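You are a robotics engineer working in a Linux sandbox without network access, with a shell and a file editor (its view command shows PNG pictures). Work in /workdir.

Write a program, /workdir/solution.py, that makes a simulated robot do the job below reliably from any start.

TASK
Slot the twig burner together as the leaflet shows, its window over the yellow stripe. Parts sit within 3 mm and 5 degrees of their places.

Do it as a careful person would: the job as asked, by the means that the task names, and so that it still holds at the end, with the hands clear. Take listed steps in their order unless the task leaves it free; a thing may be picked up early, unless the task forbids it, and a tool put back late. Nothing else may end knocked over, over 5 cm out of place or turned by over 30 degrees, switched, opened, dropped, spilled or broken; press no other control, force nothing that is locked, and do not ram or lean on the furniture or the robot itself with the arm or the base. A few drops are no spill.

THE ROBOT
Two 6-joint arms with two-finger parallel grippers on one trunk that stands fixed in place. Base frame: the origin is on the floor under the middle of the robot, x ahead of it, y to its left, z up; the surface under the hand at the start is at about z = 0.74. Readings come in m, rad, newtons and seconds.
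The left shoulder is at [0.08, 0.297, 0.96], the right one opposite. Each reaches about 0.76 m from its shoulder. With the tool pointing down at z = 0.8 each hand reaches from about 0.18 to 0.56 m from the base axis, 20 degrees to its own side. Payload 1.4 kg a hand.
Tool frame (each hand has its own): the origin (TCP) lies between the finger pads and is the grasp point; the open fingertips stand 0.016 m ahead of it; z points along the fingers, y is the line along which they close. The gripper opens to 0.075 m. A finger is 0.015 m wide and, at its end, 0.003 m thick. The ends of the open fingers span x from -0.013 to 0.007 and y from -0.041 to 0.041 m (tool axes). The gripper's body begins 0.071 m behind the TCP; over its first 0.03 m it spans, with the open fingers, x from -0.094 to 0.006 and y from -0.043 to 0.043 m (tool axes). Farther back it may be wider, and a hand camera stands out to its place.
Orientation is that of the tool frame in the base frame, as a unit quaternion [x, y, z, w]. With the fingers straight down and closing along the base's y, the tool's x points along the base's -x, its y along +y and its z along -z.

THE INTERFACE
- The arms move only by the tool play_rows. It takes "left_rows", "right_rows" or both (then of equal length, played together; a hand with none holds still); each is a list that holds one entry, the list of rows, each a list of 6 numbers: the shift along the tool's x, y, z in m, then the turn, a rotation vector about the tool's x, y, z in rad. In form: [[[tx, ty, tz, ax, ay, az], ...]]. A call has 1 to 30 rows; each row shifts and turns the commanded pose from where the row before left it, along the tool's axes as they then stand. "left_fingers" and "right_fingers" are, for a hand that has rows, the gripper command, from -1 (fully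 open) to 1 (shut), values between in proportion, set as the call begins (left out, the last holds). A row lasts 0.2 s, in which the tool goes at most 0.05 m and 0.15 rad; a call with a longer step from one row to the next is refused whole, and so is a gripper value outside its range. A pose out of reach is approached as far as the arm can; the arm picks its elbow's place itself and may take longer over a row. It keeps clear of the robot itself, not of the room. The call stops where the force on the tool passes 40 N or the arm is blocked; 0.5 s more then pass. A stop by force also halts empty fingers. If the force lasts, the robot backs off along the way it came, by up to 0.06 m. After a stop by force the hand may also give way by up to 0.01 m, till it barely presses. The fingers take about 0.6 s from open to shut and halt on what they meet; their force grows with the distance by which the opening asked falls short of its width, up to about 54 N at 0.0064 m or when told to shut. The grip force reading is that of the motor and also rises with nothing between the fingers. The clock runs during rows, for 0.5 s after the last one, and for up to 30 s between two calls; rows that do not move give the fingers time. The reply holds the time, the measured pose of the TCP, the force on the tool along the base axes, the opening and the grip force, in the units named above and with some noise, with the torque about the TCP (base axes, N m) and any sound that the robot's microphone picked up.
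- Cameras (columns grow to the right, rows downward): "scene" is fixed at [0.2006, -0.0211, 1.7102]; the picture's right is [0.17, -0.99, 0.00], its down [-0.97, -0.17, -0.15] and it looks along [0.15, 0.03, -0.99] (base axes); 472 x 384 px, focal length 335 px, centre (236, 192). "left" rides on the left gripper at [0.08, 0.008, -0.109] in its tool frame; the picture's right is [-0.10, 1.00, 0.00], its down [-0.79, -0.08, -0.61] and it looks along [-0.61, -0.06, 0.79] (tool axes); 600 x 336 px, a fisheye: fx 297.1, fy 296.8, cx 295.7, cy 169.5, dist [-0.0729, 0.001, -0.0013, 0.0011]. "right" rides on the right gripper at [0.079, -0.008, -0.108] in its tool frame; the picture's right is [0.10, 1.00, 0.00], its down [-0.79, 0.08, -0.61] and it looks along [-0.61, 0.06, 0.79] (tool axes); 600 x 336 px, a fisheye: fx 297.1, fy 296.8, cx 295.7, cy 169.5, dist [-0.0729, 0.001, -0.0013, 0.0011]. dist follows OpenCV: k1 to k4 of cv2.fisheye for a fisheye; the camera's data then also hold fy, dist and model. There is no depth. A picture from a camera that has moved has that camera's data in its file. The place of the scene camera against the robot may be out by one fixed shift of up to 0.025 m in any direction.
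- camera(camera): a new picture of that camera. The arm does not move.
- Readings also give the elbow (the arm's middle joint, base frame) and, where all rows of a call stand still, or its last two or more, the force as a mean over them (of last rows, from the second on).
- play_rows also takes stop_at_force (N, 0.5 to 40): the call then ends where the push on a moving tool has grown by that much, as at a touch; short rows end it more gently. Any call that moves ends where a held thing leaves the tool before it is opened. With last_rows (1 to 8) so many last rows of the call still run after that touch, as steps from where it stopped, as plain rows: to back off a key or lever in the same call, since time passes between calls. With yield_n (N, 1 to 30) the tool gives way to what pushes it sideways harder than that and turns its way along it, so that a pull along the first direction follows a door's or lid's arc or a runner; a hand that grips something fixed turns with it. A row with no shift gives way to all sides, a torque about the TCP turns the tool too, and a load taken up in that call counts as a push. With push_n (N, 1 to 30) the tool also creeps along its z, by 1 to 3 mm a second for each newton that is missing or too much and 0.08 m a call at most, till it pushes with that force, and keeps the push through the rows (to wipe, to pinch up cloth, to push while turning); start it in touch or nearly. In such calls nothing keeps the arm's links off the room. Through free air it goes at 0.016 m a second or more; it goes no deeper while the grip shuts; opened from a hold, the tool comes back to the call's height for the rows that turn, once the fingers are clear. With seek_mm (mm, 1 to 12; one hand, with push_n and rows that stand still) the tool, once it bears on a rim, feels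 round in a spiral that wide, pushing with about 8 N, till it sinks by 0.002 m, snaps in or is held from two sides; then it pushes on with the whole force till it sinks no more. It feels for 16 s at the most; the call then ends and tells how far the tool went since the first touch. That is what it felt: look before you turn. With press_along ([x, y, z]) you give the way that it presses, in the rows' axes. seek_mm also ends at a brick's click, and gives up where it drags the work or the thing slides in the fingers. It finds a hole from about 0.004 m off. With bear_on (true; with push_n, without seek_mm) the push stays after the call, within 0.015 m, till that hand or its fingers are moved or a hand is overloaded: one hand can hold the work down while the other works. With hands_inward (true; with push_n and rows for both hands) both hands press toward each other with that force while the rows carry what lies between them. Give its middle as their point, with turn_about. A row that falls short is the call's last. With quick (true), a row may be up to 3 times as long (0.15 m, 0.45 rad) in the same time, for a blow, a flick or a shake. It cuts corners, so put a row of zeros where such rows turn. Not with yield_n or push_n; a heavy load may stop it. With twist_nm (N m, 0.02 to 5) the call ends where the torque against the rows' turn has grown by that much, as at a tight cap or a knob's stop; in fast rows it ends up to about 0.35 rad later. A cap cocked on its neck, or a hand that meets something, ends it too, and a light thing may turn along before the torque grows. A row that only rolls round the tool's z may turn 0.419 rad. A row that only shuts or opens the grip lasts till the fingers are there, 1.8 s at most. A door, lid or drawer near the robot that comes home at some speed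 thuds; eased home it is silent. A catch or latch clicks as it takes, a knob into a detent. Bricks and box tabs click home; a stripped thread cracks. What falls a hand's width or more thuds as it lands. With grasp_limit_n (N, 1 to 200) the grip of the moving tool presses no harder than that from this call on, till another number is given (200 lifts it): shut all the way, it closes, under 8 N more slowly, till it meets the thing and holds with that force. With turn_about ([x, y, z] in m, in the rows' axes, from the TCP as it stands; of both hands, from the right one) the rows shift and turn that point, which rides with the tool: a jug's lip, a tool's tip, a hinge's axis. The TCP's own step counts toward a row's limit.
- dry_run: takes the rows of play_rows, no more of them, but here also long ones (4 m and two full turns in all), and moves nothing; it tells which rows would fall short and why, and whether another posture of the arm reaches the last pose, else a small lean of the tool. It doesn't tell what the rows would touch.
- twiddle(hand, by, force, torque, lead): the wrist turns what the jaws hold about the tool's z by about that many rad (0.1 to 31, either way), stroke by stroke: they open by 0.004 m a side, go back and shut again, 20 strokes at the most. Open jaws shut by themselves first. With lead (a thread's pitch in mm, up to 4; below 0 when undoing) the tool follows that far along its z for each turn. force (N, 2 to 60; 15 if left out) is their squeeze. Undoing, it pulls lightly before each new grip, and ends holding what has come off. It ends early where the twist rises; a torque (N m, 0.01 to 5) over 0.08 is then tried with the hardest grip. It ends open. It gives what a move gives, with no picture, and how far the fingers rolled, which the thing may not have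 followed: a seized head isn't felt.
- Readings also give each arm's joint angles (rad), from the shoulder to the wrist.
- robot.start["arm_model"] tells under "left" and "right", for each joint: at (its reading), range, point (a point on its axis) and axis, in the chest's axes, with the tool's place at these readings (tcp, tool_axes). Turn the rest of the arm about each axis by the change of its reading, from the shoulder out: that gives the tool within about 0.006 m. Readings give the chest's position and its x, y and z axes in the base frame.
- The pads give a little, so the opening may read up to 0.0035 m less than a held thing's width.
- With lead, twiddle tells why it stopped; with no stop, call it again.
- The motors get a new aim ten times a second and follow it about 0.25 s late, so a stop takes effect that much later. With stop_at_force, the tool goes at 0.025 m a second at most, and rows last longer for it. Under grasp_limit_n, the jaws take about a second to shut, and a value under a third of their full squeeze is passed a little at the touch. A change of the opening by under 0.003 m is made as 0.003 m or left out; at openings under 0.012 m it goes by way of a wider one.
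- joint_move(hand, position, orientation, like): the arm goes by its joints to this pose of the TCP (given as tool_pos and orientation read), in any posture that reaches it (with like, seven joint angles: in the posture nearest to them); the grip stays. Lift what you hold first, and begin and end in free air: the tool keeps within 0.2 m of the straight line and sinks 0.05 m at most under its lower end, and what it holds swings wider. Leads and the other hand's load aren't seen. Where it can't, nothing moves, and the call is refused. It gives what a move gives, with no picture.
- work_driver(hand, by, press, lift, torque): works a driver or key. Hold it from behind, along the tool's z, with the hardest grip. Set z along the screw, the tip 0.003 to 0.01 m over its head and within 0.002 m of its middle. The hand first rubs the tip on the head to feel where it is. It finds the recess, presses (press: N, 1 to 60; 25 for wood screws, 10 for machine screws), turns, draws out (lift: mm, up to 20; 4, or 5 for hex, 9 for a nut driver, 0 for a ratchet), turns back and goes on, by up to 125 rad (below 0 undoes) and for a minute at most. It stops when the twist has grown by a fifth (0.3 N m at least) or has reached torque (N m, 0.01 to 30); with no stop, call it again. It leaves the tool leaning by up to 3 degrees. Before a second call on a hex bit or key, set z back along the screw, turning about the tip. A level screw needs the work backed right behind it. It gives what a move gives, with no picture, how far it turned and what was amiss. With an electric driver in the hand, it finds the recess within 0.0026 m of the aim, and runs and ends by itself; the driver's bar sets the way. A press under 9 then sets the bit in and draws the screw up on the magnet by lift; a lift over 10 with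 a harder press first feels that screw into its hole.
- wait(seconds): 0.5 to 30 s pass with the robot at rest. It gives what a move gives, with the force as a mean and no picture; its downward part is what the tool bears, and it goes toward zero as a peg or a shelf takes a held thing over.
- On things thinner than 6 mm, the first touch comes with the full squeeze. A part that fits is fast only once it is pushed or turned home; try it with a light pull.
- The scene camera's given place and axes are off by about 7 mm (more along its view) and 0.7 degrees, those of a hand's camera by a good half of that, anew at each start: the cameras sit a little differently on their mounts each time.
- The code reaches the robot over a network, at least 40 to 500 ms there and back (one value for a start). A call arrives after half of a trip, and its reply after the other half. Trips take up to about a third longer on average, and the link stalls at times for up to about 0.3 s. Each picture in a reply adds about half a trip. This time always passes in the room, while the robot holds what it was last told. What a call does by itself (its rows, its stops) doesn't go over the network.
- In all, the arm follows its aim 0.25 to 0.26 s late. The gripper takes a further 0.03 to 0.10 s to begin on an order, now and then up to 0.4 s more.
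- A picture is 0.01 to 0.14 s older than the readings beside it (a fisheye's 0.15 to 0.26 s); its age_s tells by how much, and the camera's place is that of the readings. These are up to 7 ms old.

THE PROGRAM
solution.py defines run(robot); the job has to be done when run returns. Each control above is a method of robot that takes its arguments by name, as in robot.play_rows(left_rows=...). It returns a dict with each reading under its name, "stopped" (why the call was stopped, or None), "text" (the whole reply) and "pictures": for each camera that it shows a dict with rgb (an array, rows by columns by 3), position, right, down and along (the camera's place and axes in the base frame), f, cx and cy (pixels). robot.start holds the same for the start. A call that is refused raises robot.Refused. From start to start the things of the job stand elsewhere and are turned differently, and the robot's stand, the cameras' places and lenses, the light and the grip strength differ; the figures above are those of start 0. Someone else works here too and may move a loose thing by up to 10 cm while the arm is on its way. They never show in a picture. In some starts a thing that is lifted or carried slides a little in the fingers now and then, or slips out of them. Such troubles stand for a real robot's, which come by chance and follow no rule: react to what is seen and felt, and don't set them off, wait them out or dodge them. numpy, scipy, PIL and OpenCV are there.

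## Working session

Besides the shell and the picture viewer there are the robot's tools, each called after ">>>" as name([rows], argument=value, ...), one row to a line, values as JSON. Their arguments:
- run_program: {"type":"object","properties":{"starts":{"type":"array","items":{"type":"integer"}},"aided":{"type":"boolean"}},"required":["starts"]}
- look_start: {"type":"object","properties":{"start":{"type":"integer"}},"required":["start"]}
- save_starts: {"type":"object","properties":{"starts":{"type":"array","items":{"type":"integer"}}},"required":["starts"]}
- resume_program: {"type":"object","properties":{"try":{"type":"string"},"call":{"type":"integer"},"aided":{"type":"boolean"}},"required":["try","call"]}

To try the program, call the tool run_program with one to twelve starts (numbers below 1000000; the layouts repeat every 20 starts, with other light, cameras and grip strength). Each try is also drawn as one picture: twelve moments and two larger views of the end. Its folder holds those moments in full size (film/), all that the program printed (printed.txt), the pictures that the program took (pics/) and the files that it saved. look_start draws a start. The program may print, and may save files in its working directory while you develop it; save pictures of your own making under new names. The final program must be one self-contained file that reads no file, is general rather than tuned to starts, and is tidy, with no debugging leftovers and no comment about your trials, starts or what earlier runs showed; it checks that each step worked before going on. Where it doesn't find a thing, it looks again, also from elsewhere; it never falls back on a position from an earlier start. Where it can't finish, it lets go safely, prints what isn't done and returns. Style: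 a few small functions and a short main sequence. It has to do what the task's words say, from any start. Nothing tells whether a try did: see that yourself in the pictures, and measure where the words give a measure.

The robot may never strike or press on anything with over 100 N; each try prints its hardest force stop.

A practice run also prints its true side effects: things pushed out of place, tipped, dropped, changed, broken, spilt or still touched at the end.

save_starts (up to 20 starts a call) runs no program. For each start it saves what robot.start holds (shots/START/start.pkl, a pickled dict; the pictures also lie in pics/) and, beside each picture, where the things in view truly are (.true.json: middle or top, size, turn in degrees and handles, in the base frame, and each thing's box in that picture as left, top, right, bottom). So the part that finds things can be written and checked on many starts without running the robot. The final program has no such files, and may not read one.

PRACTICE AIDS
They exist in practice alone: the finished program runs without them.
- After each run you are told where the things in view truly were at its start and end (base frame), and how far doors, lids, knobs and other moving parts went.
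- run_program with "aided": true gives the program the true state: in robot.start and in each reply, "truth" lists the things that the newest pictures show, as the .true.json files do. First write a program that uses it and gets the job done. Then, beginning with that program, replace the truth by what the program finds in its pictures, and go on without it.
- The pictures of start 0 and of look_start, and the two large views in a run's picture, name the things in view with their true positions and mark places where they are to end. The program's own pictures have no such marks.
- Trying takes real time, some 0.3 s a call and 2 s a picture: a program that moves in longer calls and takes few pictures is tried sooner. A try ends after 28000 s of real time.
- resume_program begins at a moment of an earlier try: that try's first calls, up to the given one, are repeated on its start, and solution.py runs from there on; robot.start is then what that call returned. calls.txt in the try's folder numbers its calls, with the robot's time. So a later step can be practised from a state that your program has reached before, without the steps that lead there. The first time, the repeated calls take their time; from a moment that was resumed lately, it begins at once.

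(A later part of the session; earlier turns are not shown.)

```bash
cd /workdir && ls && wc -l src/* && cat src/00_head.py src/10_shape.py src/15_parts.py
```

```text
build.py
cal.pkl
dev.py
devtail.py
ed.py
exp1.py
exp2.py
exp3.py
exp4.py
exp5.py
exp_motion.py
footfits.pkl
fs.py
geo0.py
lg
lib0.py
pics
plot.py
rect.py
res.py
res2.py
runs
shots
show.py
sm
solution.py
src
st.py
start0
t1.py
t10.py
t11.py
t12.py
t13.py
t14.py
t15.py
t16.py
t17.py
t18.py
t19.py
t2.py
t3.py
t4.py
t5.py
t6.py
t7.py
t8.py
t9.py
view
zoom.py
   73 src/00_head.py
   71 src/10_shape.py
   62 src/15_parts.py
  112 src/20_picture.py
   87 src/30_belief.py
   56 src/35_part.py
  191 src/40_arm.py
  123 src/50_bench.py
   97 src/55_search.py
  136 src/60_plan.py
  117 src/65_fitting.py
  213 src/70_job.py
 1338 total
from contextlib import suppress
from itertools import product

import cv2
import numpy as np
from scipy.linalg import block_diag
from scipy.ndimage import gaussian_filter1d
from scipy.sparse.csgraph import dijkstra
from scipy.spatial.transform import Rotation

MM, DEG = 1e-3, np.pi / 180
X, Y, Z = np.eye(3)
TABLE = 0.74
DOWN = np.diag([-1., 1, -1, 1])


class Trouble(Exception):
    """A step that could not be done."""


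# ---------------------------------------------------------------- poses

def pose(shift=(0, 0, 0), turn=(0, 0, 0)):
    """A 4 x 4 pose from a shift and a rotation vector or matrix."""
    turn = np.asarray(turn, float)
    result = np.eye(4)
    result[:3, :3] = turn if turn.ndim == 2 else cv2.Rodrigues(turn)[0]
    result[:3, 3] = shift
    return result


def inverse(a):
    return np.linalg.inv(a)


def carry(a, points):
    """Points that are given in the frame `a`, in the frame that `a` is given in."""
    return points @ a[:3, :3].T + a[:3, 3]


def raised(a, height):
    return pose(height * Z) @ a


def pointing(point, yaw, pitch):
    """A tool pose with the fingers down, pitched forward and then turned about the vertical (degrees)."""
    return pose(point, yaw * DEG * Z) @ pose(turn=-pitch * DEG * Y) @ DOWN


def step_of(a):
    """The shift and the rotation vector of a pose, as six numbers."""
    return np.r_[a[:3, 3], Rotation.from_matrix(a[:3, :3]).as_rotvec()]


def stepped(a, step):
    return a @ pose(step[:3], step[3:])


def adjoint(a):
    """Takes a small step in the frame `a` to the same motion in the frame that `a` is given in."""
    turn = a[:3, :3]
    return np.block([[turn, np.cross(a[:3, 3], turn.T).T], [np.zeros((3, 3)), turn]])


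def between(a, b, count):
    """So many even steps on the straight way from one pose to another."""
    step = step_of(inverse(a) @ b)
    return [stepped(a, step * (k + 1) / count) for k in range(count)]


def unit(v):
    return v / (np.linalg.norm(v, axis=-1, keepdims=True) + 1e-12)


# ---------------------------------------------------------------- shapes (mm)

def rectangle(u0, u1, v0, v1):
    return [(u0, v0), (u1, v0), (u1, v1), (u0, v1)]


def mirrored(half):
    """A symmetric outline from its right half, given from the bottom up."""
    return list(half) + [(-u, v) for u, v in half[::-1]]


def prism(outline, low, high, axes='xyz', holes=()):
    """The faces of an outline with holes that is drawn out along the last of the axes."""
    basis = np.array([np.eye(3)['xyz'.index(a)] for a in axes])
    loops = [np.array(outline, float)] + [np.array(hole[::-1], float) for hole in holes]
    below, above = ([np.c_[loop, np.full(len(loop), w)] @ basis for loop in loops] for w in (low, high))
    faces = [above, [loop[::-1] for loop in below]]
    for a, b in zip(below, above):
        faces += [[np.array([a[i - 1], a[i], b[i], b[i - 1]])] for i in range(len(a))]
    return faces if np.linalg.det(basis) > 0 else [[loop[::-1] for loop in face] for face in faces]


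def block(x0, x1, y0, y1, z0, z1):
    return prism(rectangle(x0, x1, y0, y1), z0, z1)


class Shape:
    """Flat faces, which hide what lies behind them, and short pieces of their edges, which are looked for."""

    def __init__(self, faces, plain=(), piece=7):
        loops = [(i, loop * MM) for i, face in enumerate(list(faces) + list(plain)) for loop in face]
        self.a = np.vstack([loop for _, loop in loops])
        self.b = np.vstack([np.roll(loop, -1, 0) for _, loop in loops])
        self.face = np.concatenate([np.full(len(loop), i) for i, loop in loops])
        self.first = np.flatnonzero(np.diff(self.face, prepend=-1))
        self.normal = unit(np.add.reduceat(np.cross(self.a, self.b), self.first))
        self.middle, self.half = (self.a.max(0) + self.a.min(0)) / 2, np.ptp(self.a, axis=0) / 2
        self.radius = np.linalg.norm(self.a - self.middle, axis=1).max()
        gap = np.abs(self.a[:, None] - self.b).sum(2) + np.abs(self.b[:, None] - self.a).sum(2)
        self.beside = np.where(gap.min(1) < 1e-7, self.face[gap.argmin(1)], -1)
        length = np.linalg.norm(self.b - self.a, axis=1) / MM
        flat = (np.sum(self.normal[self.face] * self.normal[self.beside], 1) > 0.97) & (self.beside >= 0)
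        wanted = (self.face < len(faces)) & (self.face > self.beside) & (length > 1.5) & ~flat
        count = np.where(wanted, np.ceil(length / piece), 0).astype(int)
        self.edge = np.repeat(np.arange(len(count)), count)
        self.share = np.concatenate([(np.arange(n) + 0.5) / max(n, 1) for n in count])
        along = (self.b - self.a)[self.edge]
        self.point = self.a[self.edge] + along * self.share[:, None]
        self.reach = along / count[self.edge, None] / 2

    def hides(self, eye, points):
        """Which of the points lie behind this shape, seen from the eye (all in its own frame)."""
        hidden = np.zeros(len(points), bool)
        rays = points - eye
        near = np.linalg.norm(np.cross(unit(rays), self.middle - eye), axis=1) < self.radius
        height = np.sum((eye - self.a[self.first]) * self.normal, 1)
        front = height > 0
        if not near.any() or not front.any():
            return hidden
        rays, use = rays[near], front[self.face]
        depth = -height[front] / np.minimum(rays @ self.normal[front].T, -1e-12)
        ahead = depth < 1 - 0.4 * MM / np.linalg.norm(rays, axis=1, keepdims=True)
        a, b = self.a[use] - eye, self.b[use] - eye
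        across = np.cross(rays, (0.31, 0.52, 0.79))
        above_a, above_b = across @ a.T > 0, across @ b.T > 0
        crossing = (above_a != above_b) & ((rays @ np.cross(a, b).T > 0) == above_a)
        starts = np.flatnonzero(np.diff(self.face[use], prepend=-1))
        hidden[near] = (np.logical_xor.reduceat(crossing, starts, axis=1) & ahead).any(1)
        return hidden


STRIPE = (-70.85, -60.85, -30, 30)


def sheet(half, holes=()):
    return Shape(prism(mirrored(half), -1.5, 1.5, 'xzy', holes), piece=6)


def foot_shape():
    holes = [rectangle(-41.6, 41.6, *y) for y in ((-43.2, -29.2), (-26.5, 26.5), (29.2, 43.2))]
    holes += [rectangle(-25.7, 25.7, y - 2, y + 2) for y in (-48.05, 48.05)]
    stripe = [np.c_[rectangle(*STRIPE), np.full(4, 12.05)]]
    return Shape(prism(rectangle(-75, 75, -75, 75), 0, 12, holes=holes) + [stripe], block(-44, 44, -52, 52, 0, 4))


def grate_shape():
    gaps = [rectangle(x - 3.5, x + 3.5, -22.3, 22.3) for x in (np.arange(6) - 2.5) * 12.7]
    top = prism(rectangle(-41, 41, -26, 26), 18, 24, holes=gaps)
    rails = prism(mirrored([(22.3, 18), (22.3, 0), (26, 0), (26, 24)]), -41, 41, 'yzx')
    return Shape(top[:2] + top[6:] + [face for face in rails if face[0][:, 2].min() < 18], piece=6)


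def flue_shape():
    holes = [rectangle(-31, 31, -24.7, 24.7)] + [rectangle(-19, 19, y - 2.5, y + 2.5) for y in (-48, 48)]
    faces = prism(rectangle(-58, 58, -58, 58), 0, 3, holes=holes)
    for half, (low, high), axes in ((33.9, (24.7, 27.7), 'xzy'), (24.7, (31, 33.9), 'yzx')):
        wall = mirrored([(half, 3), (half, 20), (4, 20), (2, 16), (2, 12)])
        faces += prism(wall, low, high, axes) + prism(wall, -high, -low, axes)
    return Shape(faces, piece=6)


def comb_shape(length, width, height, slots, gap):
    outline = [(-width / 2, 0), (width / 2, 0), (width / 2, height)]
    for y in sorted(slots, reverse=True):
        outline += [(y + gap / 2, height), (y + gap / 2, 6), (y - gap / 2, 6), (y - gap / 2, height)]
    return Shape(prism(outline + [(-width / 2, height)], -length / 2, length / 2, 'yzx'))


def hand_shape(opening):
    """The two fingers, whose edges are looked for, and the rest of the hand, which only hides things."""
    def ring(side, z, near, far):
        inner = opening / 2 + 0.2 - 0.052 * z
        return np.array([(7.35, inner, z), (7.35, opening / 2 + near, z), (0.922 * z - 17.2, opening / 2 + far, z),
                         (0.922 * z - 17.2, inner, z)]) * (1, side, 1)

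    fingers, rest = [], block(-94, 8, -50, 50, -101, -66) + block(-78, -10, -34, 34, -270, -101)
    for side in (1, -1):
        rings = [ring(side, 13.9, 2.95, 2), ring(side, -12.6, 7.5, 3.5), ring(side, -50, 22.8, 8)]
        loops = [rings[0]] + [np.array([a[i], a[i - 1], b[i - 1], b[i]]) for a, b in zip(rings, rings[1:]) for i in range(4)]
        fingers += [[loop[::side]] for loop in loops]
        rest += block(-90, 8, *sorted((side * (opening / 2 + 2), side * (opening / 2 + 24))), -66, -50)
    return Shape(fingers, rest + block(-20, 12, -65, 65, -80, -64) + block(68, 94, -20, 20, -135, -114), piece=4)


SIDE_PLATE = [(23, 0), (25, 3.5), (25, 7), (62, 7), (62, 117), (52, 117), (49.9, 111.5), (49.9, 62), (46.1, 62),
              (46.1, 111.5), (44, 117), (18, 117), (18, 120.4), (16.5, 124)]
END_PLATE = [(44.1, 0), (46.1, 5.5), (46.1, 55.3), (49.9, 55.3), (49.9, 5.5), (51.9, 0), (62, 0), (62, 110)]
WINDOW = mirrored([(22, 18), (22, 51), (11, 62)])
LOWER_BAR = [(28, 0), (30, 5), (50, 5), (56, 17), (56, 33), (3.9, 33), (2, 28), (2, 17)]
UPPER_BAR = [(2, 17), (2, 5), (3.9, 0), (22, 0), (24, 5), (50, 5), (56, 17), (56, 33)]
```

```bash
cd /workdir && cat src/20_picture.py src/30_belief.py src/35_part.py
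```

```text
# ---------------------------------------------------------------- pictures

class Picture:
    """A picture with its lens."""

    def __init__(self, data):
        self.data = data
        axes = Rotation.from_matrix(np.array([data['right'], data['down'], data['along']]).T).as_matrix()
        self.given = pose(data['position'], axes)
        self.rgb = np.asarray(data['rgb'], np.float32)
        self.height, self.width = self.rgb.shape[:2]
        red, green, blue = np.moveaxis(255 * (self.rgb / 255) ** 2.2, 2, 0)
        tint = cv2.GaussianBlur(np.dstack([red - blue, red + blue - 2 * green]), (0, 0), 0.7)
        self.tones = np.dstack([(red + green + blue) / 3, tint[..., 0] * 0.7, tint[..., 1] * 0.3])

    def project(self, points):
        """Pixels of points that are given in the camera's frame."""
        d, flat = self.data, points[..., :2]
        if 'dist' not in d:
            return flat / np.maximum(points[..., 2:], 1e-3) * d['f'] + (d['cx'], d['cy'])
        radius = np.linalg.norm(flat, axis=-1, keepdims=True) + 1e-12
        angle = np.arctan2(radius, points[..., 2:])
        bent = angle * np.polyval(np.r_[d['dist'][::-1], 1], np.minimum(angle, 1.5) ** 2)
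        return flat / radius * bent * (d['f'], d['fy']) + (d['cx'], d['cy'])

    def shows(self, pixels, border=3):
        u, v = pixels[..., 0], pixels[..., 1]
        inside = (u > border) & (v > border) & (u < self.width - 1 - border) & (v < self.height - 1 - border)
        if 'dist' in self.data:
            inside &= np.hypot(u - self.data['cx'], v - self.data['cy']) < 296 - border
        return inside

    def read(self, image, pixels):
        flat = pixels.reshape(len(pixels), -1, 2).astype(np.float32)
        values = cv2.remap(image, flat, None, cv2.INTER_LINEAR, borderMode=cv2.BORDER_REPLICATE)
        return values.reshape(pixels.shape[:-1] + image.shape[2:])


class Edges:
    """The edge pieces of a shape that a picture should show, and the steps of tone found across each."""

    def __init__(self, picture, shape, place, others):
        """`place` is the shape's pose in the camera's frame; `others` lists shapes with such poses."""
        eye = inverse(place)[:3, 3]
        sight = unit(eye - shape.point)
        faces = np.c_[shape.face[shape.edge], shape.beside[shape.edge]]
        facing = np.where(faces >= 0, np.sum(shape.normal[faces] * sight[:, None], 2), -1)
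        points = carry(place, shape.point)
        pixel = picture.project(points)
        along = picture.project(carry(place, shape.point + shape.reach)) - pixel
        keep = np.flatnonzero((facing.max(1) > 0.02) & picture.shows(pixel) & (np.linalg.norm(along, axis=1) > 1))
        for other, other_place in others:
            back = inverse(other_place)
            keep = keep[~other.hides(back[:3, 3], carry(back, points[keep]))]
        self.picture, self.index, self.pixel, self.along = picture, keep, pixel[keep], along[keep]
        self.across = unit(self.along) @ np.array([[0, 1], [-1, 0]])
        moved = [picture.project(points[keep] + 1e-5 * axis) for axis in place[:3, :3].T]
        slope = np.stack([np.sum((m - self.pixel) * self.across, 1) / 1e-5 for m in moved], 1)
        self.slope = np.c_[slope, np.cross(shape.point[keep], slope)]

    def search(self, span, most=6):
        """Finds the strongest steps within `span` pixels of each piece."""
        offsets = np.arange(-np.ceil(span) - 3, np.ceil(span) + 3.1, 0.5)
        grid = (self.pixel[:, None, None] + offsets[:, None, None] * self.across[:, None, None]
                + np.linspace(-0.8, 0.8, 5)[:, None] * self.along[:, None, None])
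        profile = self.picture.read(self.picture.tones, grid).mean(2)
        change = 2 * gaussian_filter1d(profile, 1.2, axis=1, order=1)
        size = np.linalg.norm(change, axis=2) * self.picture.shows(grid[:, :, 2], 1)
        level = 2.2 * gaussian_filter1d(profile[..., 0], 3, axis=1)[:, 1:-1] + 6
        before, here, after = size[:, :-2], size[:, 1:-1], size[:, 2:]
        peaks = np.where((here > before) & (here >= after) & (before > 0) & (after > 0), here / level, 0)
        spot = offsets[1:-1] + 0.25 * (before - after) / np.minimum(before - 2 * here + after, -1e-9)
        order = np.argsort(-peaks, axis=1)[:, :most]
        self.size = np.take_along_axis(peaks, order, 1)
        self.offset = np.where(self.size > 0, np.take_along_axis(spot, order, 1), 1e3)
        self.worth = self.size ** 3 / (self.size ** 3 + 0.02 ** 3)
        self.worth *= np.sqrt(self.size / (self.size.max(1, keepdims=True) + 1e-9))

    def weights(self, steps, blur):
        miss = self.offset - (steps @ self.slope.T)[..., None]
        return miss, self.worth * np.exp(-0.5 * np.minimum((miss / blur) ** 2, 50))

    def match(self, spread, rng):
        """The step of the shape, drawn from the covariance `spread`, that best lays its edges on the picture's."""
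        wide = np.sqrt(np.sum(self.slope @ spread * self.slope, 1))
        span = np.clip(3 * np.percentile(wide, 80), 3, 45)
        self.search(span, int(4 + span / 4))
        root = np.linalg.cholesky(spread + 1e-14 * np.eye(6))
        prior = np.linalg.inv(root @ root.T)
        blur = np.clip(span / 10, 0.8, 2.5)
        line = np.arange(-span - 3, span + 3, 0.5)
        table = np.log1p(4 * np.sum(self.worth[:, None] * np.exp(-0.5 * ((self.offset[:, None] - line[:, None]) / blur) ** 2), 2))
        draws = rng.normal(size=(int(300 * span), 6))
        cell = np.clip((draws @ (self.slope @ root).T - line[0]) * 2 + 0.5, 0, len(line) - 1).astype(int)
        rough = table[np.arange(len(table)), cell].sum(1) / 4 - 0.5 * np.sum(draws ** 2, 1)
        steps = np.vstack([np.zeros(6), draws[np.argsort(-rough)[:30]] @ root.T])
        for blur in np.r_[np.geomspace(blur, 0.6, 7), 0.6, 0.6]:
            miss, near = self.weights(steps, blur)
            share = near / (near.sum(2, keepdims=True) + 0.15)
            firm = np.einsum('hn,ni,nj->hij', share.sum(2), self.slope, self.slope, optimize=True) / (2 * blur) ** 2
            pull = np.sum(share * miss, 2) @ self.slope / (2 * blur) ** 2 - steps @ prior
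            steps = steps + np.linalg.solve(firm + prior, pull[..., None])[..., 0]
        miss, near = self.weights(steps, 0.6)
        score = np.log1p(4 * near.sum(2)).sum(1) / 4 - 0.5 * np.sum(steps @ prior * steps, 1)
        best = score.argmax()
        self.step, self.firm = steps[best], firm[best]
        self.share = near[best] / (near[best].sum(1, keepdims=True) + 0.15)
        self.quality = self.share.sum(1).mean()
        apart = np.sqrt(np.mean(((steps - self.step) @ self.slope.T) ** 2, 1)) > 1
        self.lead = score[best] - score[apart].max(initial=-np.inf)



# ---------------------------------------------------------------- what is known, and how well

def doubt(shift, turn):
    """Six standard deviations from one or three in mm and one or three in degrees."""
    return np.r_[np.broadcast_to(shift, 3) * MM, np.broadcast_to(turn, 3) * DEG]


class Belief:
    """A Kalman filter over the errors of the arms and of the bodies' poses."""

    def __init__(self):
        self.cover = np.zeros((0, 0))
        self.members = []

    def enrol(self, member, doubts):
        first = len(self.cover)
        self.cover = block_diag(self.cover, np.diag(np.square(doubts)))
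        self.members.append(member)
        return np.arange(first, len(self.cover))

    def slopes(self, cells=(), values=None):
        """How six numbers change with each of the errors."""
        result = np.zeros((6, len(self.cover)))
        result[:, list(cells)] = np.eye(6, len(cells)) if values is None else values
        return result

    def spread(self, slopes):
        return slopes @ self.cover @ slopes.T

    def rewrite(self, cells, slopes, fresh):
        """Makes the errors in these cells a linear function of all errors, plus a fresh covariance."""
        self.cover[cells] = slopes @ self.cover
        self.cover[:, cells] = self.cover @ slopes.T
        self.cover[np.ix_(cells, cells)] += fresh

    def learn(self, expect, seen, firm):
        """Takes in a pose seen with the information `firm`; `expect` gives the believed pose and its slopes."""
        total = np.zeros(len(self.cover))
        for _ in range(3):
            place, slopes = expect()
            gain = self.cover @ slopes.T @ np.linalg.solve(np.eye(6) + firm @ self.spread(slopes), firm)
            change = gain @ (slopes @ total - step_of(inverse(seen) @ place)) - total
            total += change
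            for member in self.members:
                member.correct(change[member.cells])
        self.cover -= gain @ slopes @ self.cover
        self.cover = (self.cover + self.cover.T) / 2


class Body:
    """A rigid thing on the table or in a hand. Its frame lies under its middle, x along its length."""

    def __init__(self, belief, name, shape, wooden=False, stripe=None):
        self.belief, self.name, self.shape, self.wooden, self.stripe = belief, name, shape, wooden, stripe
        self.holder, self.place = None, None
        self.cells = belief.enrol(self, np.zeros(6))

    def correct(self, step):
        if self.place is not None:
            self.place = stepped(self.place, step)

    @property
    def pose(self):
        return self.holder.tool @ self.place if self.holder else self.place

    def slopes(self):
        own = self.belief.slopes(self.cells, adjoint(self.pose))
        return own + self.holder.slopes() if self.holder else own

    def put(self, place, doubts, on=None):
        """Believes it to be at this place in the base frame, or in the frame of the body that it stands on."""
        self.holder, self.place = None, place if on is None else on.pose @ place
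        slopes = self.belief.slopes() if on is None else adjoint(inverse(self.place)) @ on.slopes()
        self.belief.rewrite(self.cells, slopes, np.diag(doubts ** 2))

    def loosen(self, doubts, about=(0, 0, 0)):
        """Allows for a shift, and for a turn about a point of its own frame."""
        lever = adjoint(pose(about)) * doubts
        self.belief.cover[np.ix_(self.cells, self.cells)] += lever @ lever.T

    def hand_to(self, holder):
        """From now on it moves with this arm, or with none."""
        now, slopes = self.pose, self.slopes() - (holder.slopes() if holder else 0)
        self.holder, self.place = holder, inverse(holder.tool) @ now if holder else now
        self.belief.rewrite(self.cells, adjoint(inverse(now)) @ slopes, 0)


class Part(Body):
    """A part of the burner. Lengths are given in mm."""

    def __init__(self, belief, name, shape, seat, entry, hold, span, weight, corner=(0, 0), yaws=(0, 180), shifts=(0,)):
        """`seat` is x, y, z and yaw on the foot plate, `entry` the way from first contact down to it,
        `hold` how far the fingertips reach below its top and `span` its width between them."""
        super().__init__(belief, name, shape)
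        self.seat = pose(np.array(seat[:3]) * MM, seat[3] * DEG * Z)
        self.entry, self.hold, self.span, self.weight, self.yaws = entry * MM, hold * MM, span * MM, weight, yaws
        self.corner = np.r_[corner, 0] * MM
        self.height = 2 * shape.half[2]
        self.shifts, self.comb, self.taken, self.done = shifts, None, False, False

    def grip(self, yaw, pitch, shift):
        """The tool's pose in the part's frame."""
        tips = 7.3 * MM * np.sin(pitch * DEG) + 14 * MM * np.cos(pitch * DEG)
        level = self.height - self.hold + tips
        return pose(turn=yaw * DEG * Z) @ pointing(((shift - 4 * np.sin(pitch * DEG)) * MM, 0, level), 0, pitch)

    def balls(self):
        radius = np.clip(self.shape.half.min() * 1.3, 10 * MM, 14 * MM)
        inner = np.maximum(self.shape.half - radius * 0.6, 0)
        spots = np.stack(np.meshgrid(*[np.linspace(-h, h, int(h / 0.013) + 1 + (h > 0)) for h in inner]), -1).reshape(-1, 3)
        return np.c_[spots + self.shape.middle, np.full(len(spots), radius)]


def make_parts(belief):
    """The parts in the leaflet's order."""
    def make(*args, **more):
        return Part(belief, *args, **more)

    liner, side = Shape(block(-41, 41, -6.5, 6.5, 0, 114)), sheet(SIDE_PLATE)
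    return [make('fire grate', grate_shape(), (0, 0, 4, 0), 8, 13, 52, 2, (41, 26)),
            make('left liner', liner, (0, 36.2, 4, 0), 8, 24, 13, 2, (41, 6.5)),
            make('right liner', liner, (0, -36.2, 4, 0), 8, 24, 13, 2, (41, 6.5)),
            make('right side plate', side, (0, -48, 5, 0), 7, 7, 3, 3.2, (23, 1.5)),
            make('left side plate', side, (0, 48, 5, 0), 7, 7, 3, 3.2, (23, 1.5)),
            make('plain plate', sheet(END_PLATE), (48, 0, 12, 90), 110, 16, 3, 3),
            make('window plate', sheet(END_PLATE, [WINDOW]), (-48, 0, 12, 90), 110, 16, 3, 3),
            make('flue top', flue_shape(), (0, 0, 122, 0), 7, 12, 55.4, 3, yaws=(0, 180, 90, 270)),
            make('lower pot bar', sheet(LOWER_BAR), (0, 0, 129, 0), 13, 14, 3, 0.7, shifts=(0, 20, 35)),
            make('upper pot bar', sheet(UPPER_BAR), (0, 0, 129, 90), 33, 14, 3, 0.7, shifts=(20, -30, 35))]


def make_combs(belief, parts):
    """The combs, each with the y of the slot in which a part stands."""
    combs = []
    for name, size, gap, slots in (('liner comb', (90, 100, 24), 14.5, {1: 26, 2: -26}),
                                   ('plate comb', (130, 135, 32), 4.5, {3: 54, 4: 18, 5: -18, 6: -54}),
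                                   ('bar comb', (70, 75, 18), 4.5, {8: 20, 9: -20})):
        combs.append(Body(belief, name, comb_shape(*size, slots.values(), gap), wooden=True))
        for index, y in slots.items():
            parts[index].comb, parts[index].slot = combs[-1], pose((0, y * MM, 6 * MM))
    return combs
```

```bash
cd /workdir && cat src/40_arm.py src/45_search.py
```

```text
# ---------------------------------------------------------------- arms

JOINTS = [0, 1, 3, 4, 5, 6]
HAND_BALLS = np.array([(x, y, -80, 24) for x in (-75, -45, -12) for y in (-40, 0, 40)]
                      + [(-44, 0, -122, 38), (82, 0, -112, 22), (50, 0, -118, 12), (20, 0, -118, 12)]) * MM
FINGER_BALLS = np.array([(3, 1, 9, 7), (-1, 2, -4, 10), (-4, 5, -22, 13), (-24, 4, -24, 13),
                         (-8, 11, -46, 17), (-40, 9, -46, 17), (-70, 9, -56, 17)]) * MM


class Chain:
    """The joints of an arm. Its methods take many postures or poses at a time."""

    def __init__(self, start, side):
        model = start['arm_model'][side]
        chest = pose(start['chest position'], np.array(start['chest axes']).T)
        self.at, self.limits = np.array(model['at'])[JOINTS], np.array(model['range'])[JOINTS]
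        self.points = carry(chest, np.array(model['point'])[JOINTS])
        self.axes = unit(np.array(model['axis'])[JOINTS] @ chest[:3, :3].T)
        self.tool = chest @ pose(model['tcp'], Rotation.from_matrix(np.array(model['tool_axes']).T).as_matrix())
        self.crossed = np.cross(self.axes[:, None], -np.eye(3))

    def forward(self, angles):
        """The tool's pose, and a point on each joint's axis with its direction."""
        turn = (angles - self.at)[..., None, None]
        joints = np.zeros(angles.shape + (4, 4)) + np.eye(4)
        joints[..., :3, :3] += np.sin(turn) * self.crossed + (1 - np.cos(turn)) * (self.crossed @ self.crossed)
        joints[..., :3, 3] = self.points - np.einsum('...jab,jb->...ja', joints[..., :3, :3], self.points)
        for j in range(1, 6):
            joints[..., j, :, :] = joints[..., j - 1, :, :] @ joints[..., j, :, :]
        points, axes = (np.einsum('...jab,jb->...ja', joints[..., :3, :3], v) for v in (self.points, self.axes))
        return joints[..., 5, :, :] @ self.tool, points + joints[..., :3, 3], axes

    def solve(self, goals, near=None):
        """The joint angles for these poses, and how far each posture stays from the ends of the arm's range."""
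        goals = np.asarray(goals)
        if near is None:
            ahead = goals[..., :3, 3] - self.points[0]
            heading = np.arctan2(ahead[..., 1], ahead[..., 0])
            facing = np.arctan2(-goals[..., 0, 1], goals[..., 1, 1])
            roll = (heading - facing + np.pi) % (2 * np.pi) - np.pi
            near = np.stack([heading, roll], -1) @ np.eye(6)[[0, 5]] * self.axes[0, 2] + (0, 0.5, 1.5, 0.8, 1.57, 0)
        angles = np.zeros(goals.shape[:-2] + (6,)) + near
        for _ in range(20):
            tool, points, axes = self.forward(angles)
            turn = Rotation.from_matrix(goals[..., :3, :3] @ np.swapaxes(tool[..., :3, :3], -1, -2)).as_rotvec()
            miss = np.concatenate([goals[..., :3, 3] - tool[..., :3, 3], turn], -1)
            if np.abs(miss).max() < 1e-6:
                break
            rates = np.concatenate([np.cross(axes, tool[..., None, :3, 3] - points), axes], -1)
            step = np.linalg.solve(rates @ np.swapaxes(rates, -1, -2) + 1e-5 * np.eye(6), rates @ miss[..., None])[..., 0]
            angles += step / np.maximum(1, np.abs(step).max(-1, keepdims=True) / 0.4)
        stretch = np.linalg.norm(points[..., 3, :] - points[..., 1, :], axis=-1)
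        full = np.linalg.norm(np.diff(self.points[1:4], axis=0), axis=1).sum()
        hand = np.einsum('...ab,nb->...na', tool[..., :3, :], [(0.085, 0, -0.115, 1), (-0.08, 0, -0.08, 1), (0, 0, 0, 1)])
        upper = np.linspace(points[..., 1, :] - 0.04 * Z, points[..., 2, :], 6)
        folded = np.linalg.norm(upper[..., None, :] - hand, axis=-1).min((0, -1))
        room = np.minimum(angles - self.limits[:, 0], self.limits[:, 1] - angles).min(-1)
        room = np.minimum(room, 10 * np.minimum(full - stretch, folded - 0.09))
        return angles, np.where(np.abs(miss).max(-1) < 1e-4, room, -1)


class Arm:
    """An arm with its camera. `read` is the tool's pose as the motors tell it, `tool` as it is believed to be."""

    ERRORS = np.r_[np.full(6, 0.02),                    # joint offsets
                   0, 0.003, 0.004, 0.015, 0.02, 0.01,  # sag for each N m of weight
                   np.full(6, 0.001),                   # backlash
                   np.full(6, 0.0012),                  # what changes with each move
                   doubt(3, 0.3),                       # the shoulder's place
                   doubt((3, 3, 5), 0.3)]               # the camera's place

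    def __init__(self, robot, belief, side):
        self.robot, self.belief, self.side = robot, belief, side
        self.chain = Chain(robot.start, side)
        self.cells = belief.enrol(self, self.ERRORS)
        self.errors = np.zeros(len(self.cells))
        self.errors[12] = 0.002
        self.angles, self.lash, self.held = self.chain.at, np.zeros(6), None
        self.take(robot.start)
        self.aim = self.read
        self.mount = inverse(self.read) @ Picture(robot.start['pictures'][side]).given

    def correct(self, change):
        self.errors += change
        self.refresh()

    def bends(self, angles):
        """How the joints' true angles differ from these readings with each of the errors."""
        tool, points, axes = self.chain.forward(angles)
        centres = np.vstack([(points[1:3] + points[2:4]) / 2, points[4:], carry(tool, (-0.044, 0, -0.08)), tool[:3, 3]])
        weights = np.r_[15, 10, 5, 4, 7, self.held.weight if self.held else 0]
        torque = [axes[j] @ np.cross(centres - points[j], -Z)[max(j - 1, 0):].T @ weights[max(j - 1, 0):] for j in range(6)]
        return np.hstack([np.eye(6), np.diag(torque), np.diag(self.lash), np.eye(6)])

    def refresh(self):
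        shoulder = pose(self.chain.points[0])
        self.base = stepped(shoulder, self.errors[24:30]) @ inverse(shoulder)
        bent, points, axes = self.chain.forward(self.angles + self.bend @ self.errors[:24])
        self.tool = self.base @ bent @ inverse(self.chain.forward(self.angles)[0]) @ self.read
        self.rates = np.hstack([np.c_[np.cross(points, axes), axes].T @ self.bend, adjoint(shoulder)])

    def slopes(self):
        return self.belief.slopes(self.cells[:30], self.rates)

    def camera(self):
        """The camera's believed pose and its slopes."""
        place = stepped(self.tool @ self.mount, self.errors[30:])
        return place, self.slopes() + self.belief.slopes(self.cells[30:], adjoint(place))

    def take(self, reply):
        self.reply = reply
        self.opening = reply[self.side + '_width']
        self.shape = hand_shape(self.opening / MM)
        self.arrive(pose(reply[self.side + '_tool_pos'], Rotation.from_quat(reply[self.side + '_orientation']).as_matrix()))

    def arrive(self, read):
        """Notes a new reading; the farther the joints went, the less of their last error holds."""
        angles = self.chain.solve(read, self.angles)[0]
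        went, self.angles, self.read = angles - self.angles, angles, read
        self.lash = np.clip(self.lash - went / 0.0022, -1, 1)
        kept = np.exp(-np.abs(went) / 0.01 - np.abs(went).max() / 0.03)
        passing, offsets = self.cells[18:24], self.cells[:6]
        self.errors[18:24] *= kept
        self.belief.rewrite(passing, self.belief.slopes(passing, np.diag(kept)), np.diag((1 - kept ** 2) * self.ERRORS[18:24] ** 2))
        self.belief.cover[offsets, offsets] += np.abs(went) * 0.0015 ** 2
        self.bend = self.bends(angles)
        self.refresh()

    def posture(self, goal):
        """The readings of the joints at which the tool truly is at this pose."""
        angles = self.chain.solve(inverse(self.base) @ goal)[0]
        return angles - self.bends(angles) @ self.errors[:24]

    def play(self, aims, rest=1, opening=None, **options):
        """Plays one row to each of these poses and tells whether they all ran."""
        aims = [self.aim] + list(aims)
        rows = [step_of(inverse(a) @ b).tolist() for a, b in zip(aims, aims[1:])] + [[0.] * 6] * rest
        if opening is not None:
            options[self.side + '_fingers'] = float(np.clip(1 - opening / 0.0375, -1, 1))
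        for first in range(0, len(rows), 30):
            self.take(self.robot.play_rows(**{self.side + '_rows': [rows[first:first + 30]]}, **options))
            if self.reply['stopped'] or 'out of reach' in self.reply['text']:
                self.aim = self.read
                return False
        self.aim = aims[-1]
        return True

    def travel(self, postures, pace=0.035, **options):
        """Goes through these postures by the joints."""
        way = [self.chain.solve(self.aim, self.angles)[0]] + list(postures)
        aims = []
        for a, b in zip(way, way[1:]):
            tools = self.chain.forward(np.linspace(a, b, 9))[0]
            steps = np.array([step_of(step) for step in inverse(tools[:-1]) @ tools[1:]])
            need = max(np.linalg.norm(steps[:, :3], axis=1).max() / pace, np.linalg.norm(steps[:, 3:], axis=1).max() / 0.13)
            aims += list(self.chain.forward(np.linspace(a, b, int(8 * need) + 2)[1:])[0])
        return self.play(aims, **options)

    def nudged(self, goal):
        """The aim that moves the tool from where it is to this pose nearby."""
        return self.aim @ inverse(self.tool) @ goal

    def glide(self, goal, pace=0.015, **options):
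        """Goes straight toward this pose, by as much as it now lacks."""
        step = step_of(inverse(self.tool) @ goal)
        count = int(max(np.linalg.norm(step[:3]) / pace, np.linalg.norm(step[3:]) / 0.08)) + 1
        return self.play(between(self.aim, self.nudged(goal), count), **options)

    def settle(self, goal, within=1.2 * MM, tries=4):
        """Corrects what the soft joints leave over."""
        for _ in range(tries):
            miss = step_of(inverse(self.tool) @ goal)
            if np.linalg.norm(miss * (1, 1, 1, 0.08, 0.08, 0.08)) < within:
                break
            self.glide(goal)

    def grip(self, opening, **options):
        self.play([], rest=4, opening=opening, **options)

    def balls(self, angles, opening, load=None):
        """Balls (x, y, z, radius) round the arm and round a load, given in the tool's frame, in many postures."""
        tool, points, _ = self.chain.forward(angles + self.bend @ self.errors[:24])
        finger = FINGER_BALLS + (0, opening / 2, 0, 0)
        hand = np.vstack([finger, finger * (1, -1, 1, 1), HAND_BALLS] + ([] if load is None else [load]))
        links = [points[..., j, :] * (1 - t) + points[..., j + 1, :] * t for j in (1, 2) for t in np.arange(1, 6) / 5]
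        links = np.stack(links[2:] + [points[..., 4, :]], -2)
        centres = np.concatenate([links, hand[:, :3] @ np.swapaxes(tool[..., :3, :3], -1, -2) + tool[..., None, :3, 3]], -2)
        radii = np.r_[np.full(links.shape[-2], 0.046), hand[:, 3]]
        return np.concatenate([carry(self.base, centres), np.broadcast_to(radii[:, None], centres.shape[:-1] + (1,))], -1)cat: src/45_search.py: No such file or directory
```

```bash
cd /workdir && cat src/50_bench.py src/60_plan.py
```

```text
# ---------------------------------------------------------------- looking

SIGHT_FLOOR = np.diag(doubt(0.08, 0.04) ** 2)


class Overhead(Body):
    """The fixed camera."""
    side = 'scene'

    def camera(self):
        return self.pose, self.slopes()


def relative(eye, body):
    """The believed pose of a body, or of a tool, in a camera's frame, and its slopes."""
    camera, slopes = eye.camera()
    place = body.tool if body is eye else body.pose
    return inverse(camera) @ place, adjoint(inverse(place)) @ (body.slopes() - slopes)


class Bench:
    """The robot and the things before it."""

    def __init__(self, robot):
        self.robot, self.belief, self.rng = robot, Belief(), np.random.default_rng(1)
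        self.arms = [Arm(robot, self.belief, side) for side in ('left', 'right')]
        self.foot = Body(self.belief, 'foot plate', foot_shape(), stripe=STRIPE)
        self.parts = make_parts(self.belief)
        self.combs = make_combs(self.belief, self.parts)
        self.leaflet = Body(self.belief, 'leaflet', Shape(block(0, 100, -240, 240, 0, 297), piece=200))
        self.overhead = Overhead(self.belief, 'scene camera', None)
        self.overhead.put(Picture(robot.start['pictures']['scene']).given, doubt(17, 0.7))
        self.wary = True
        self.lenses = {arm: Picture(robot.start['pictures'][arm.side]) for arm in self.arms}

    @property
    def bodies(self):
        return [body for body in [self.foot, self.leaflet] + self.combs + self.parts if body.place is not None]

    def other(self, arm):
        return self.arms[1 - self.arms.index(arm)]

    def covers(self, camera, but=None):
        """The shapes that may hide something, with their poses in the camera's frame."""
        back = inverse(camera)
        return ([(body.shape, back @ body.pose) for body in self.bodies if body is not but]
                + [(arm.shape, back @ arm.tool) for arm in self.arms if arm is not but])

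    def riders(self, comb):
        return [part for part in self.parts if part.comb is comb and not part.taken]

    def rack(self, comb):
        """Believes the parts of a comb to stand in their slots."""
        for part in self.riders(comb):
            part.put(part.slot, doubt((2, 0.4, 0.3), (0.8, 0.2, 0.3)), comb)

    def snap(self, eye):
        picture = Picture(self.robot.camera(camera=eye.side)['pictures'][eye.side])
        if eye in self.arms:
            eye.arrive(picture.given @ inverse(eye.mount))
        return picture

    def chart(self, picture, eye, but=()):
        cube = np.vstack([np.eye(3), -np.eye(3)])
        covers = [carry(body.pose, body.shape.a) for body in self.bodies if body not in but]
        covers += [ball[:3] + ball[3] * cube for arm in self.arms if arm is not eye for ball in arm.balls(arm.angles, arm.opening)]
        return Chart(picture, eye.camera()[0], covers)

    def search(self, picture, eye, body, moved=True):
        """Looks for a thing all over a picture, and tells whether it was there."""
        riders, camera = self.riders(body), eye.camera()[0]
        score, place = self.chart(picture, eye, [body] + riders if moved else self.bodies).find(body, riders)
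        say('  search', eye.side, body.name, round(float(score), 2), step_of(place)[[0, 1, 5]] * (1e3, 1e3, 1 / DEG))
        if score < 0.28:
            return False
        if moved:
            body.put(place, doubt((60, 60, 0.2), (0.1, 0.1, 20)))
        sight = unit(carry(inverse(place), camera[:3, 3]))
        firm = block_diag((np.eye(3) - np.outer(sight, sight)) / 0.004 ** 2, np.diag(Z) / (2.5 * DEG) ** 2)
        self.belief.learn(lambda: relative(eye, body), inverse(camera) @ place, firm)
        self.rack(body)
        return True

    def sight(self, picture, arm, body):
        """Matches a body, or the arm's own fingers, to a picture and learns from it.
        Tells whether it was there, or None if too little of it can be seen."""
        place, slopes = relative(arm, body)
        spread = self.belief.spread(slopes) + 4 * SIGHT_FLOOR
        covers = self.covers(arm.camera()[0], body)
        for turn in range(4):
            edges = Edges(picture, body.shape, place, covers + [(body.shape, place)])
            if len(edges.index) < 12:
                return None
            edges.match(spread, self.rng)
            place = stepped(place, edges.step)
            spread = inverse(edges.firm / 60 + inverse(spread))
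            if np.abs(edges.slope @ edges.step).max() < 1.5:
                break
        self.last = edges
        if edges.quality < 0.5:
            return False
        firm = np.linalg.solve(np.eye(6) + edges.firm @ SIGHT_FLOOR, edges.firm)
        self.belief.learn(lambda: relative(arm, body), place, firm)
        return True

    def look(self, arm, *bodies):
        """Takes a picture and sights the foot plate and these bodies; tells for each whether it was there."""
        picture = self.snap(arm)
        return {body: self.sight(picture, arm, body) for body in dict.fromkeys((self.foot,) + bodies)}

    def blur(self, arm, tool, bodies, focus):
        """How unsure the bodies' poses round a point would stay after a picture from this pose of the tool."""
        camera = tool @ inverse(arm.tool) @ arm.camera()[0]
        covers = self.covers(camera, arm) + [(arm.shape, inverse(camera) @ tool)]
        total = 0
        for body in bodies:
            slope = Edges(self.lenses[arm], body.shape, inverse(camera) @ body.pose, covers).slope
            lever = adjoint(pose(-carry(inverse(body.pose), focus)))
            left = lever @ inverse(slope.T @ slope / 2 + np.diag(doubt(3, 3) ** -2)) @ lever.T
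            total += np.diag(left) @ (1, 1, 0.5, 0.002, 0.002, 0.003)
        return np.sqrt(total)


# ---------------------------------------------------------------- planning

ROOM = [((0.5, 0, TABLE - 0.5), (1, 1, 0.5)),          # the table
        ((-0.1, 0, 0.826), (0.262, 0.45, 0.028)),      # the deck that carries the arms
        ((0, 0, 1), (0.07, 0.07, 1))]                  # the mast
UNSEEN = ((0.5, 0, TABLE), (0.33, 0.5, 0.16))          # where things may stand that have not been found


def clearance(bench, arm, balls, skip=(), keep_out=()):
    """How far each set of balls stays from the room, the standing bodies and the other arm."""
    boxes = [(pose(middle), half) for middle, half in ROOM + [UNSEEN] * bench.wary]
    boxes += [(body.pose @ pose(body.shape.middle), body.shape.half) for body in bench.bodies
              if body.holder is not arm and body not in skip]
    gap = np.full(balls.shape[:-1], 1.)
    for place, half in boxes:
        out = np.abs(carry(inverse(place), balls[..., :3])) - half
        gap = np.minimum(gap, np.linalg.norm(np.maximum(out, 0), axis=-1) + np.minimum(out.max(-1), 0))
    other = bench.other(arm)
    for ball in [] if other in skip else np.vstack([other.balls(other.angles, other.opening), *keep_out]):
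        gap = np.minimum(gap, np.linalg.norm(balls[..., :3] - ball[:3], axis=-1) - ball[3])
    return (gap - balls[..., 3]).min(-1)


def load_of(arm):
    if arm.held:
        balls = arm.held.balls()
        return np.c_[carry(arm.held.place, balls[:, :3]), balls[:, 3]]


def waypoints(bench, arm, ends):
    """Postures above and round the ends of a way and between them, with the hand tilted as at the ends or more."""
    tools = arm.chain.forward(ends)[0]
    middles = [pose((tools[0, :3, 3] + tools[1, :3, 3]) / 2, tool[:3, :3]) for tool in tools]
    anywhere = [pose(bench.rng.uniform((0.22, -0.35, 0.9), (0.5, 0.35, 1.08)), tool[:3, :3]) for tool in list(tools) * 20]
    vias = []
    for tool in list(tools) + middles:
        back = unit((arm.chain.points[0] - tool[:3, 3]) * (1, 1, 0))
        side = np.cross(Z, back)
        for up, lean in ((0.025, 0), (0.05, 0), (0.09, 0), (0.13, 0), (0.18, 0), (0.06, 0.2), (0.1, 0.35), (0.15, 0.5)):
            for away in (0 * back, 0.05 * back, 0.11 * back, 0.07 * side, -0.07 * side):
                vias.append(pose(tool[:3, 3] + up * Z + away, lean * side) @ pose(turn=tool[:3, :3]))
    angles, room = arm.chain.solve(vias + anywhere)
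    return angles[room > 0.08]


def route(bench, arm, goal, opening):
    """The postures of a short free way to this posture, or None."""
    def gaps(angles):
        return clearance(bench, arm, arm.balls(angles, opening, load_of(arm)))

    ends = np.array([arm.angles, goal])
    spots, tight = arm.chain.forward(ends)[0][:, :3, 3], gaps(ends)
    for margin in (0.022, 0.012):
        nodes = np.vstack([ends, waypoints(bench, arm, ends)])
        gap = np.r_[1, 1, gaps(nodes[2:])]
        nodes, gap = nodes[gap > margin], gap[gap > margin]
        length = np.linalg.norm((nodes[:, None] - nodes) * (4, 4, 3, 2, 1.5, 1), axis=2)
        cost = length + 0.3 + 10 * np.maximum(0.06 - gap, 0)
        free = set()
        for _ in range(400):
            before = dijkstra(cost, indices=0, return_predecessors=True)[1]
            if before[1] < 0:
                break
            way = [1]
            while way[0]:
                way.insert(0, before[way[0]])
            for a, b in set(zip(way, way[1:])) - free:
                angles = np.linspace(nodes[a], nodes[b], int(length[a, b] * 8) + 5)
                gone = np.linalg.norm(arm.chain.forward(angles)[0][:, None, :3, 3] - spots, axis=2)
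                if np.any(gaps(angles) < np.minimum(margin, (tight - 0.002 + 0.15 * gone).min(1))):
                    cost[a, b] = cost[b, a] = 0
                    cost[[a, b]] *= 1.03
                    break
                free.add((a, b))
            else:
                return nodes[way[1:]]


def go(bench, arm, goal, opening=None):
    """Takes the tool to this pose through free air."""
    way = route(bench, arm, arm.posture(goal), max(arm.opening, opening or 0))
    if way is None:
        raise Trouble(f'no free way for the {arm.side} hand')
    if not arm.travel(way, pace=0.025 if arm.held else 0.04, rest=2, opening=opening):
        raise Trouble(f'the {arm.side} arm was stopped on its way')


def park(bench, arm):
    side = np.sign(arm.chain.points[0, 1])
    goal = pointing((0.29, 0.41 * side, 1), 15 * side, 10)
    if np.linalg.norm(arm.tool[:3, 3] - goal[:3, 3]) > 0.04:
        go(bench, arm, goal)


def watch(bench, arm, bodies, focus, keep_out=()):
    """Takes the arm's camera to where it sees these bodies best round a point; tells whether it got there."""
    tools = []
    for yaw in range(-165, 181, 15):
        for pitch in range(0, 61, 12):
            for distance, tilt in ((0.16, 18), (0.2, 12), (0.2, 24), (0.25, 18), (0.25, 30), (0.32, 24), (0.36, 20)):
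                spot = arm.mount[:3, 3] + distance * np.array([-np.sin(tilt * DEG), 0, np.cos(tilt * DEG)])
                tools.append(pointing(focus, yaw, pitch) @ pose(-spot))
    tools = np.array(tools)
    angles, room = arm.chain.solve(tools)
    tools, angles = tools[room > 0.12], angles[room > 0.12]
    free = clearance(bench, arm, arm.balls(angles, 0.075), keep_out=keep_out) > 0.02
    tools = bench.rng.permutation(tools[free])[:70]
    for tool in sorted(tools, key=lambda tool: bench.blur(arm, tool, bodies, focus))[:8]:
        with suppress(Trouble):
            go(bench, arm, tool, 0.075)
            return True
    return False


def grips(bench, part, seat):
    """The ways to take a part and set it on this seat, the best first: arm, tool in the part's frame, seat."""
    found = []
    options = list(product(part.yaws, range(-10, 56, 5), part.shifts, (0, 180)))
    holds = np.array([part.grip(*option[:3]) for option in options])
    seats = np.array([seat @ pose(turn=option[3] * DEG * Z) for option in options])
    lift = part.comb.shape.half[2] * 2 + 0.008 if part.comb else 0.03
    tools = np.stack([part.pose @ holds, raised(part.pose @ holds, lift), seats @ holds,
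                      raised(seats @ holds, part.entry + 0.02)], 1)
    for arm in bench.arms:
        angles, room = arm.chain.solve(tools.reshape(-1, 4, 4))
        body = np.delete(arm.balls(angles, 0.04), np.arange(9, 9 + 2 * len(FINGER_BALLS)), 1)
        gap = clearance(bench, arm, body, [part, bench.other(arm)]).reshape(-1, 4).min(1)
        room = room.reshape(-1, 4).min(1)
        for (yaw, pitch, shift, _), hold, place, r, g in zip(options, holds, seats, room, gap):
            if r > 0.04 and g > 0.004:
                cost = (abs(pitch - 15) / 30 + 6 * max(0.25 - r, 0) + 60 * max(0.02 - g, 0)
                        + 0.5 * (yaw % 180 > 0) + abs(shift) / 60)
                found.append((cost, arm, hold, place, (yaw, pitch, shift, round(float(r), 2), round(float(g), 3))))
    return [way[1:] for way in sorted(found, key=lambda way: way[0])]
```

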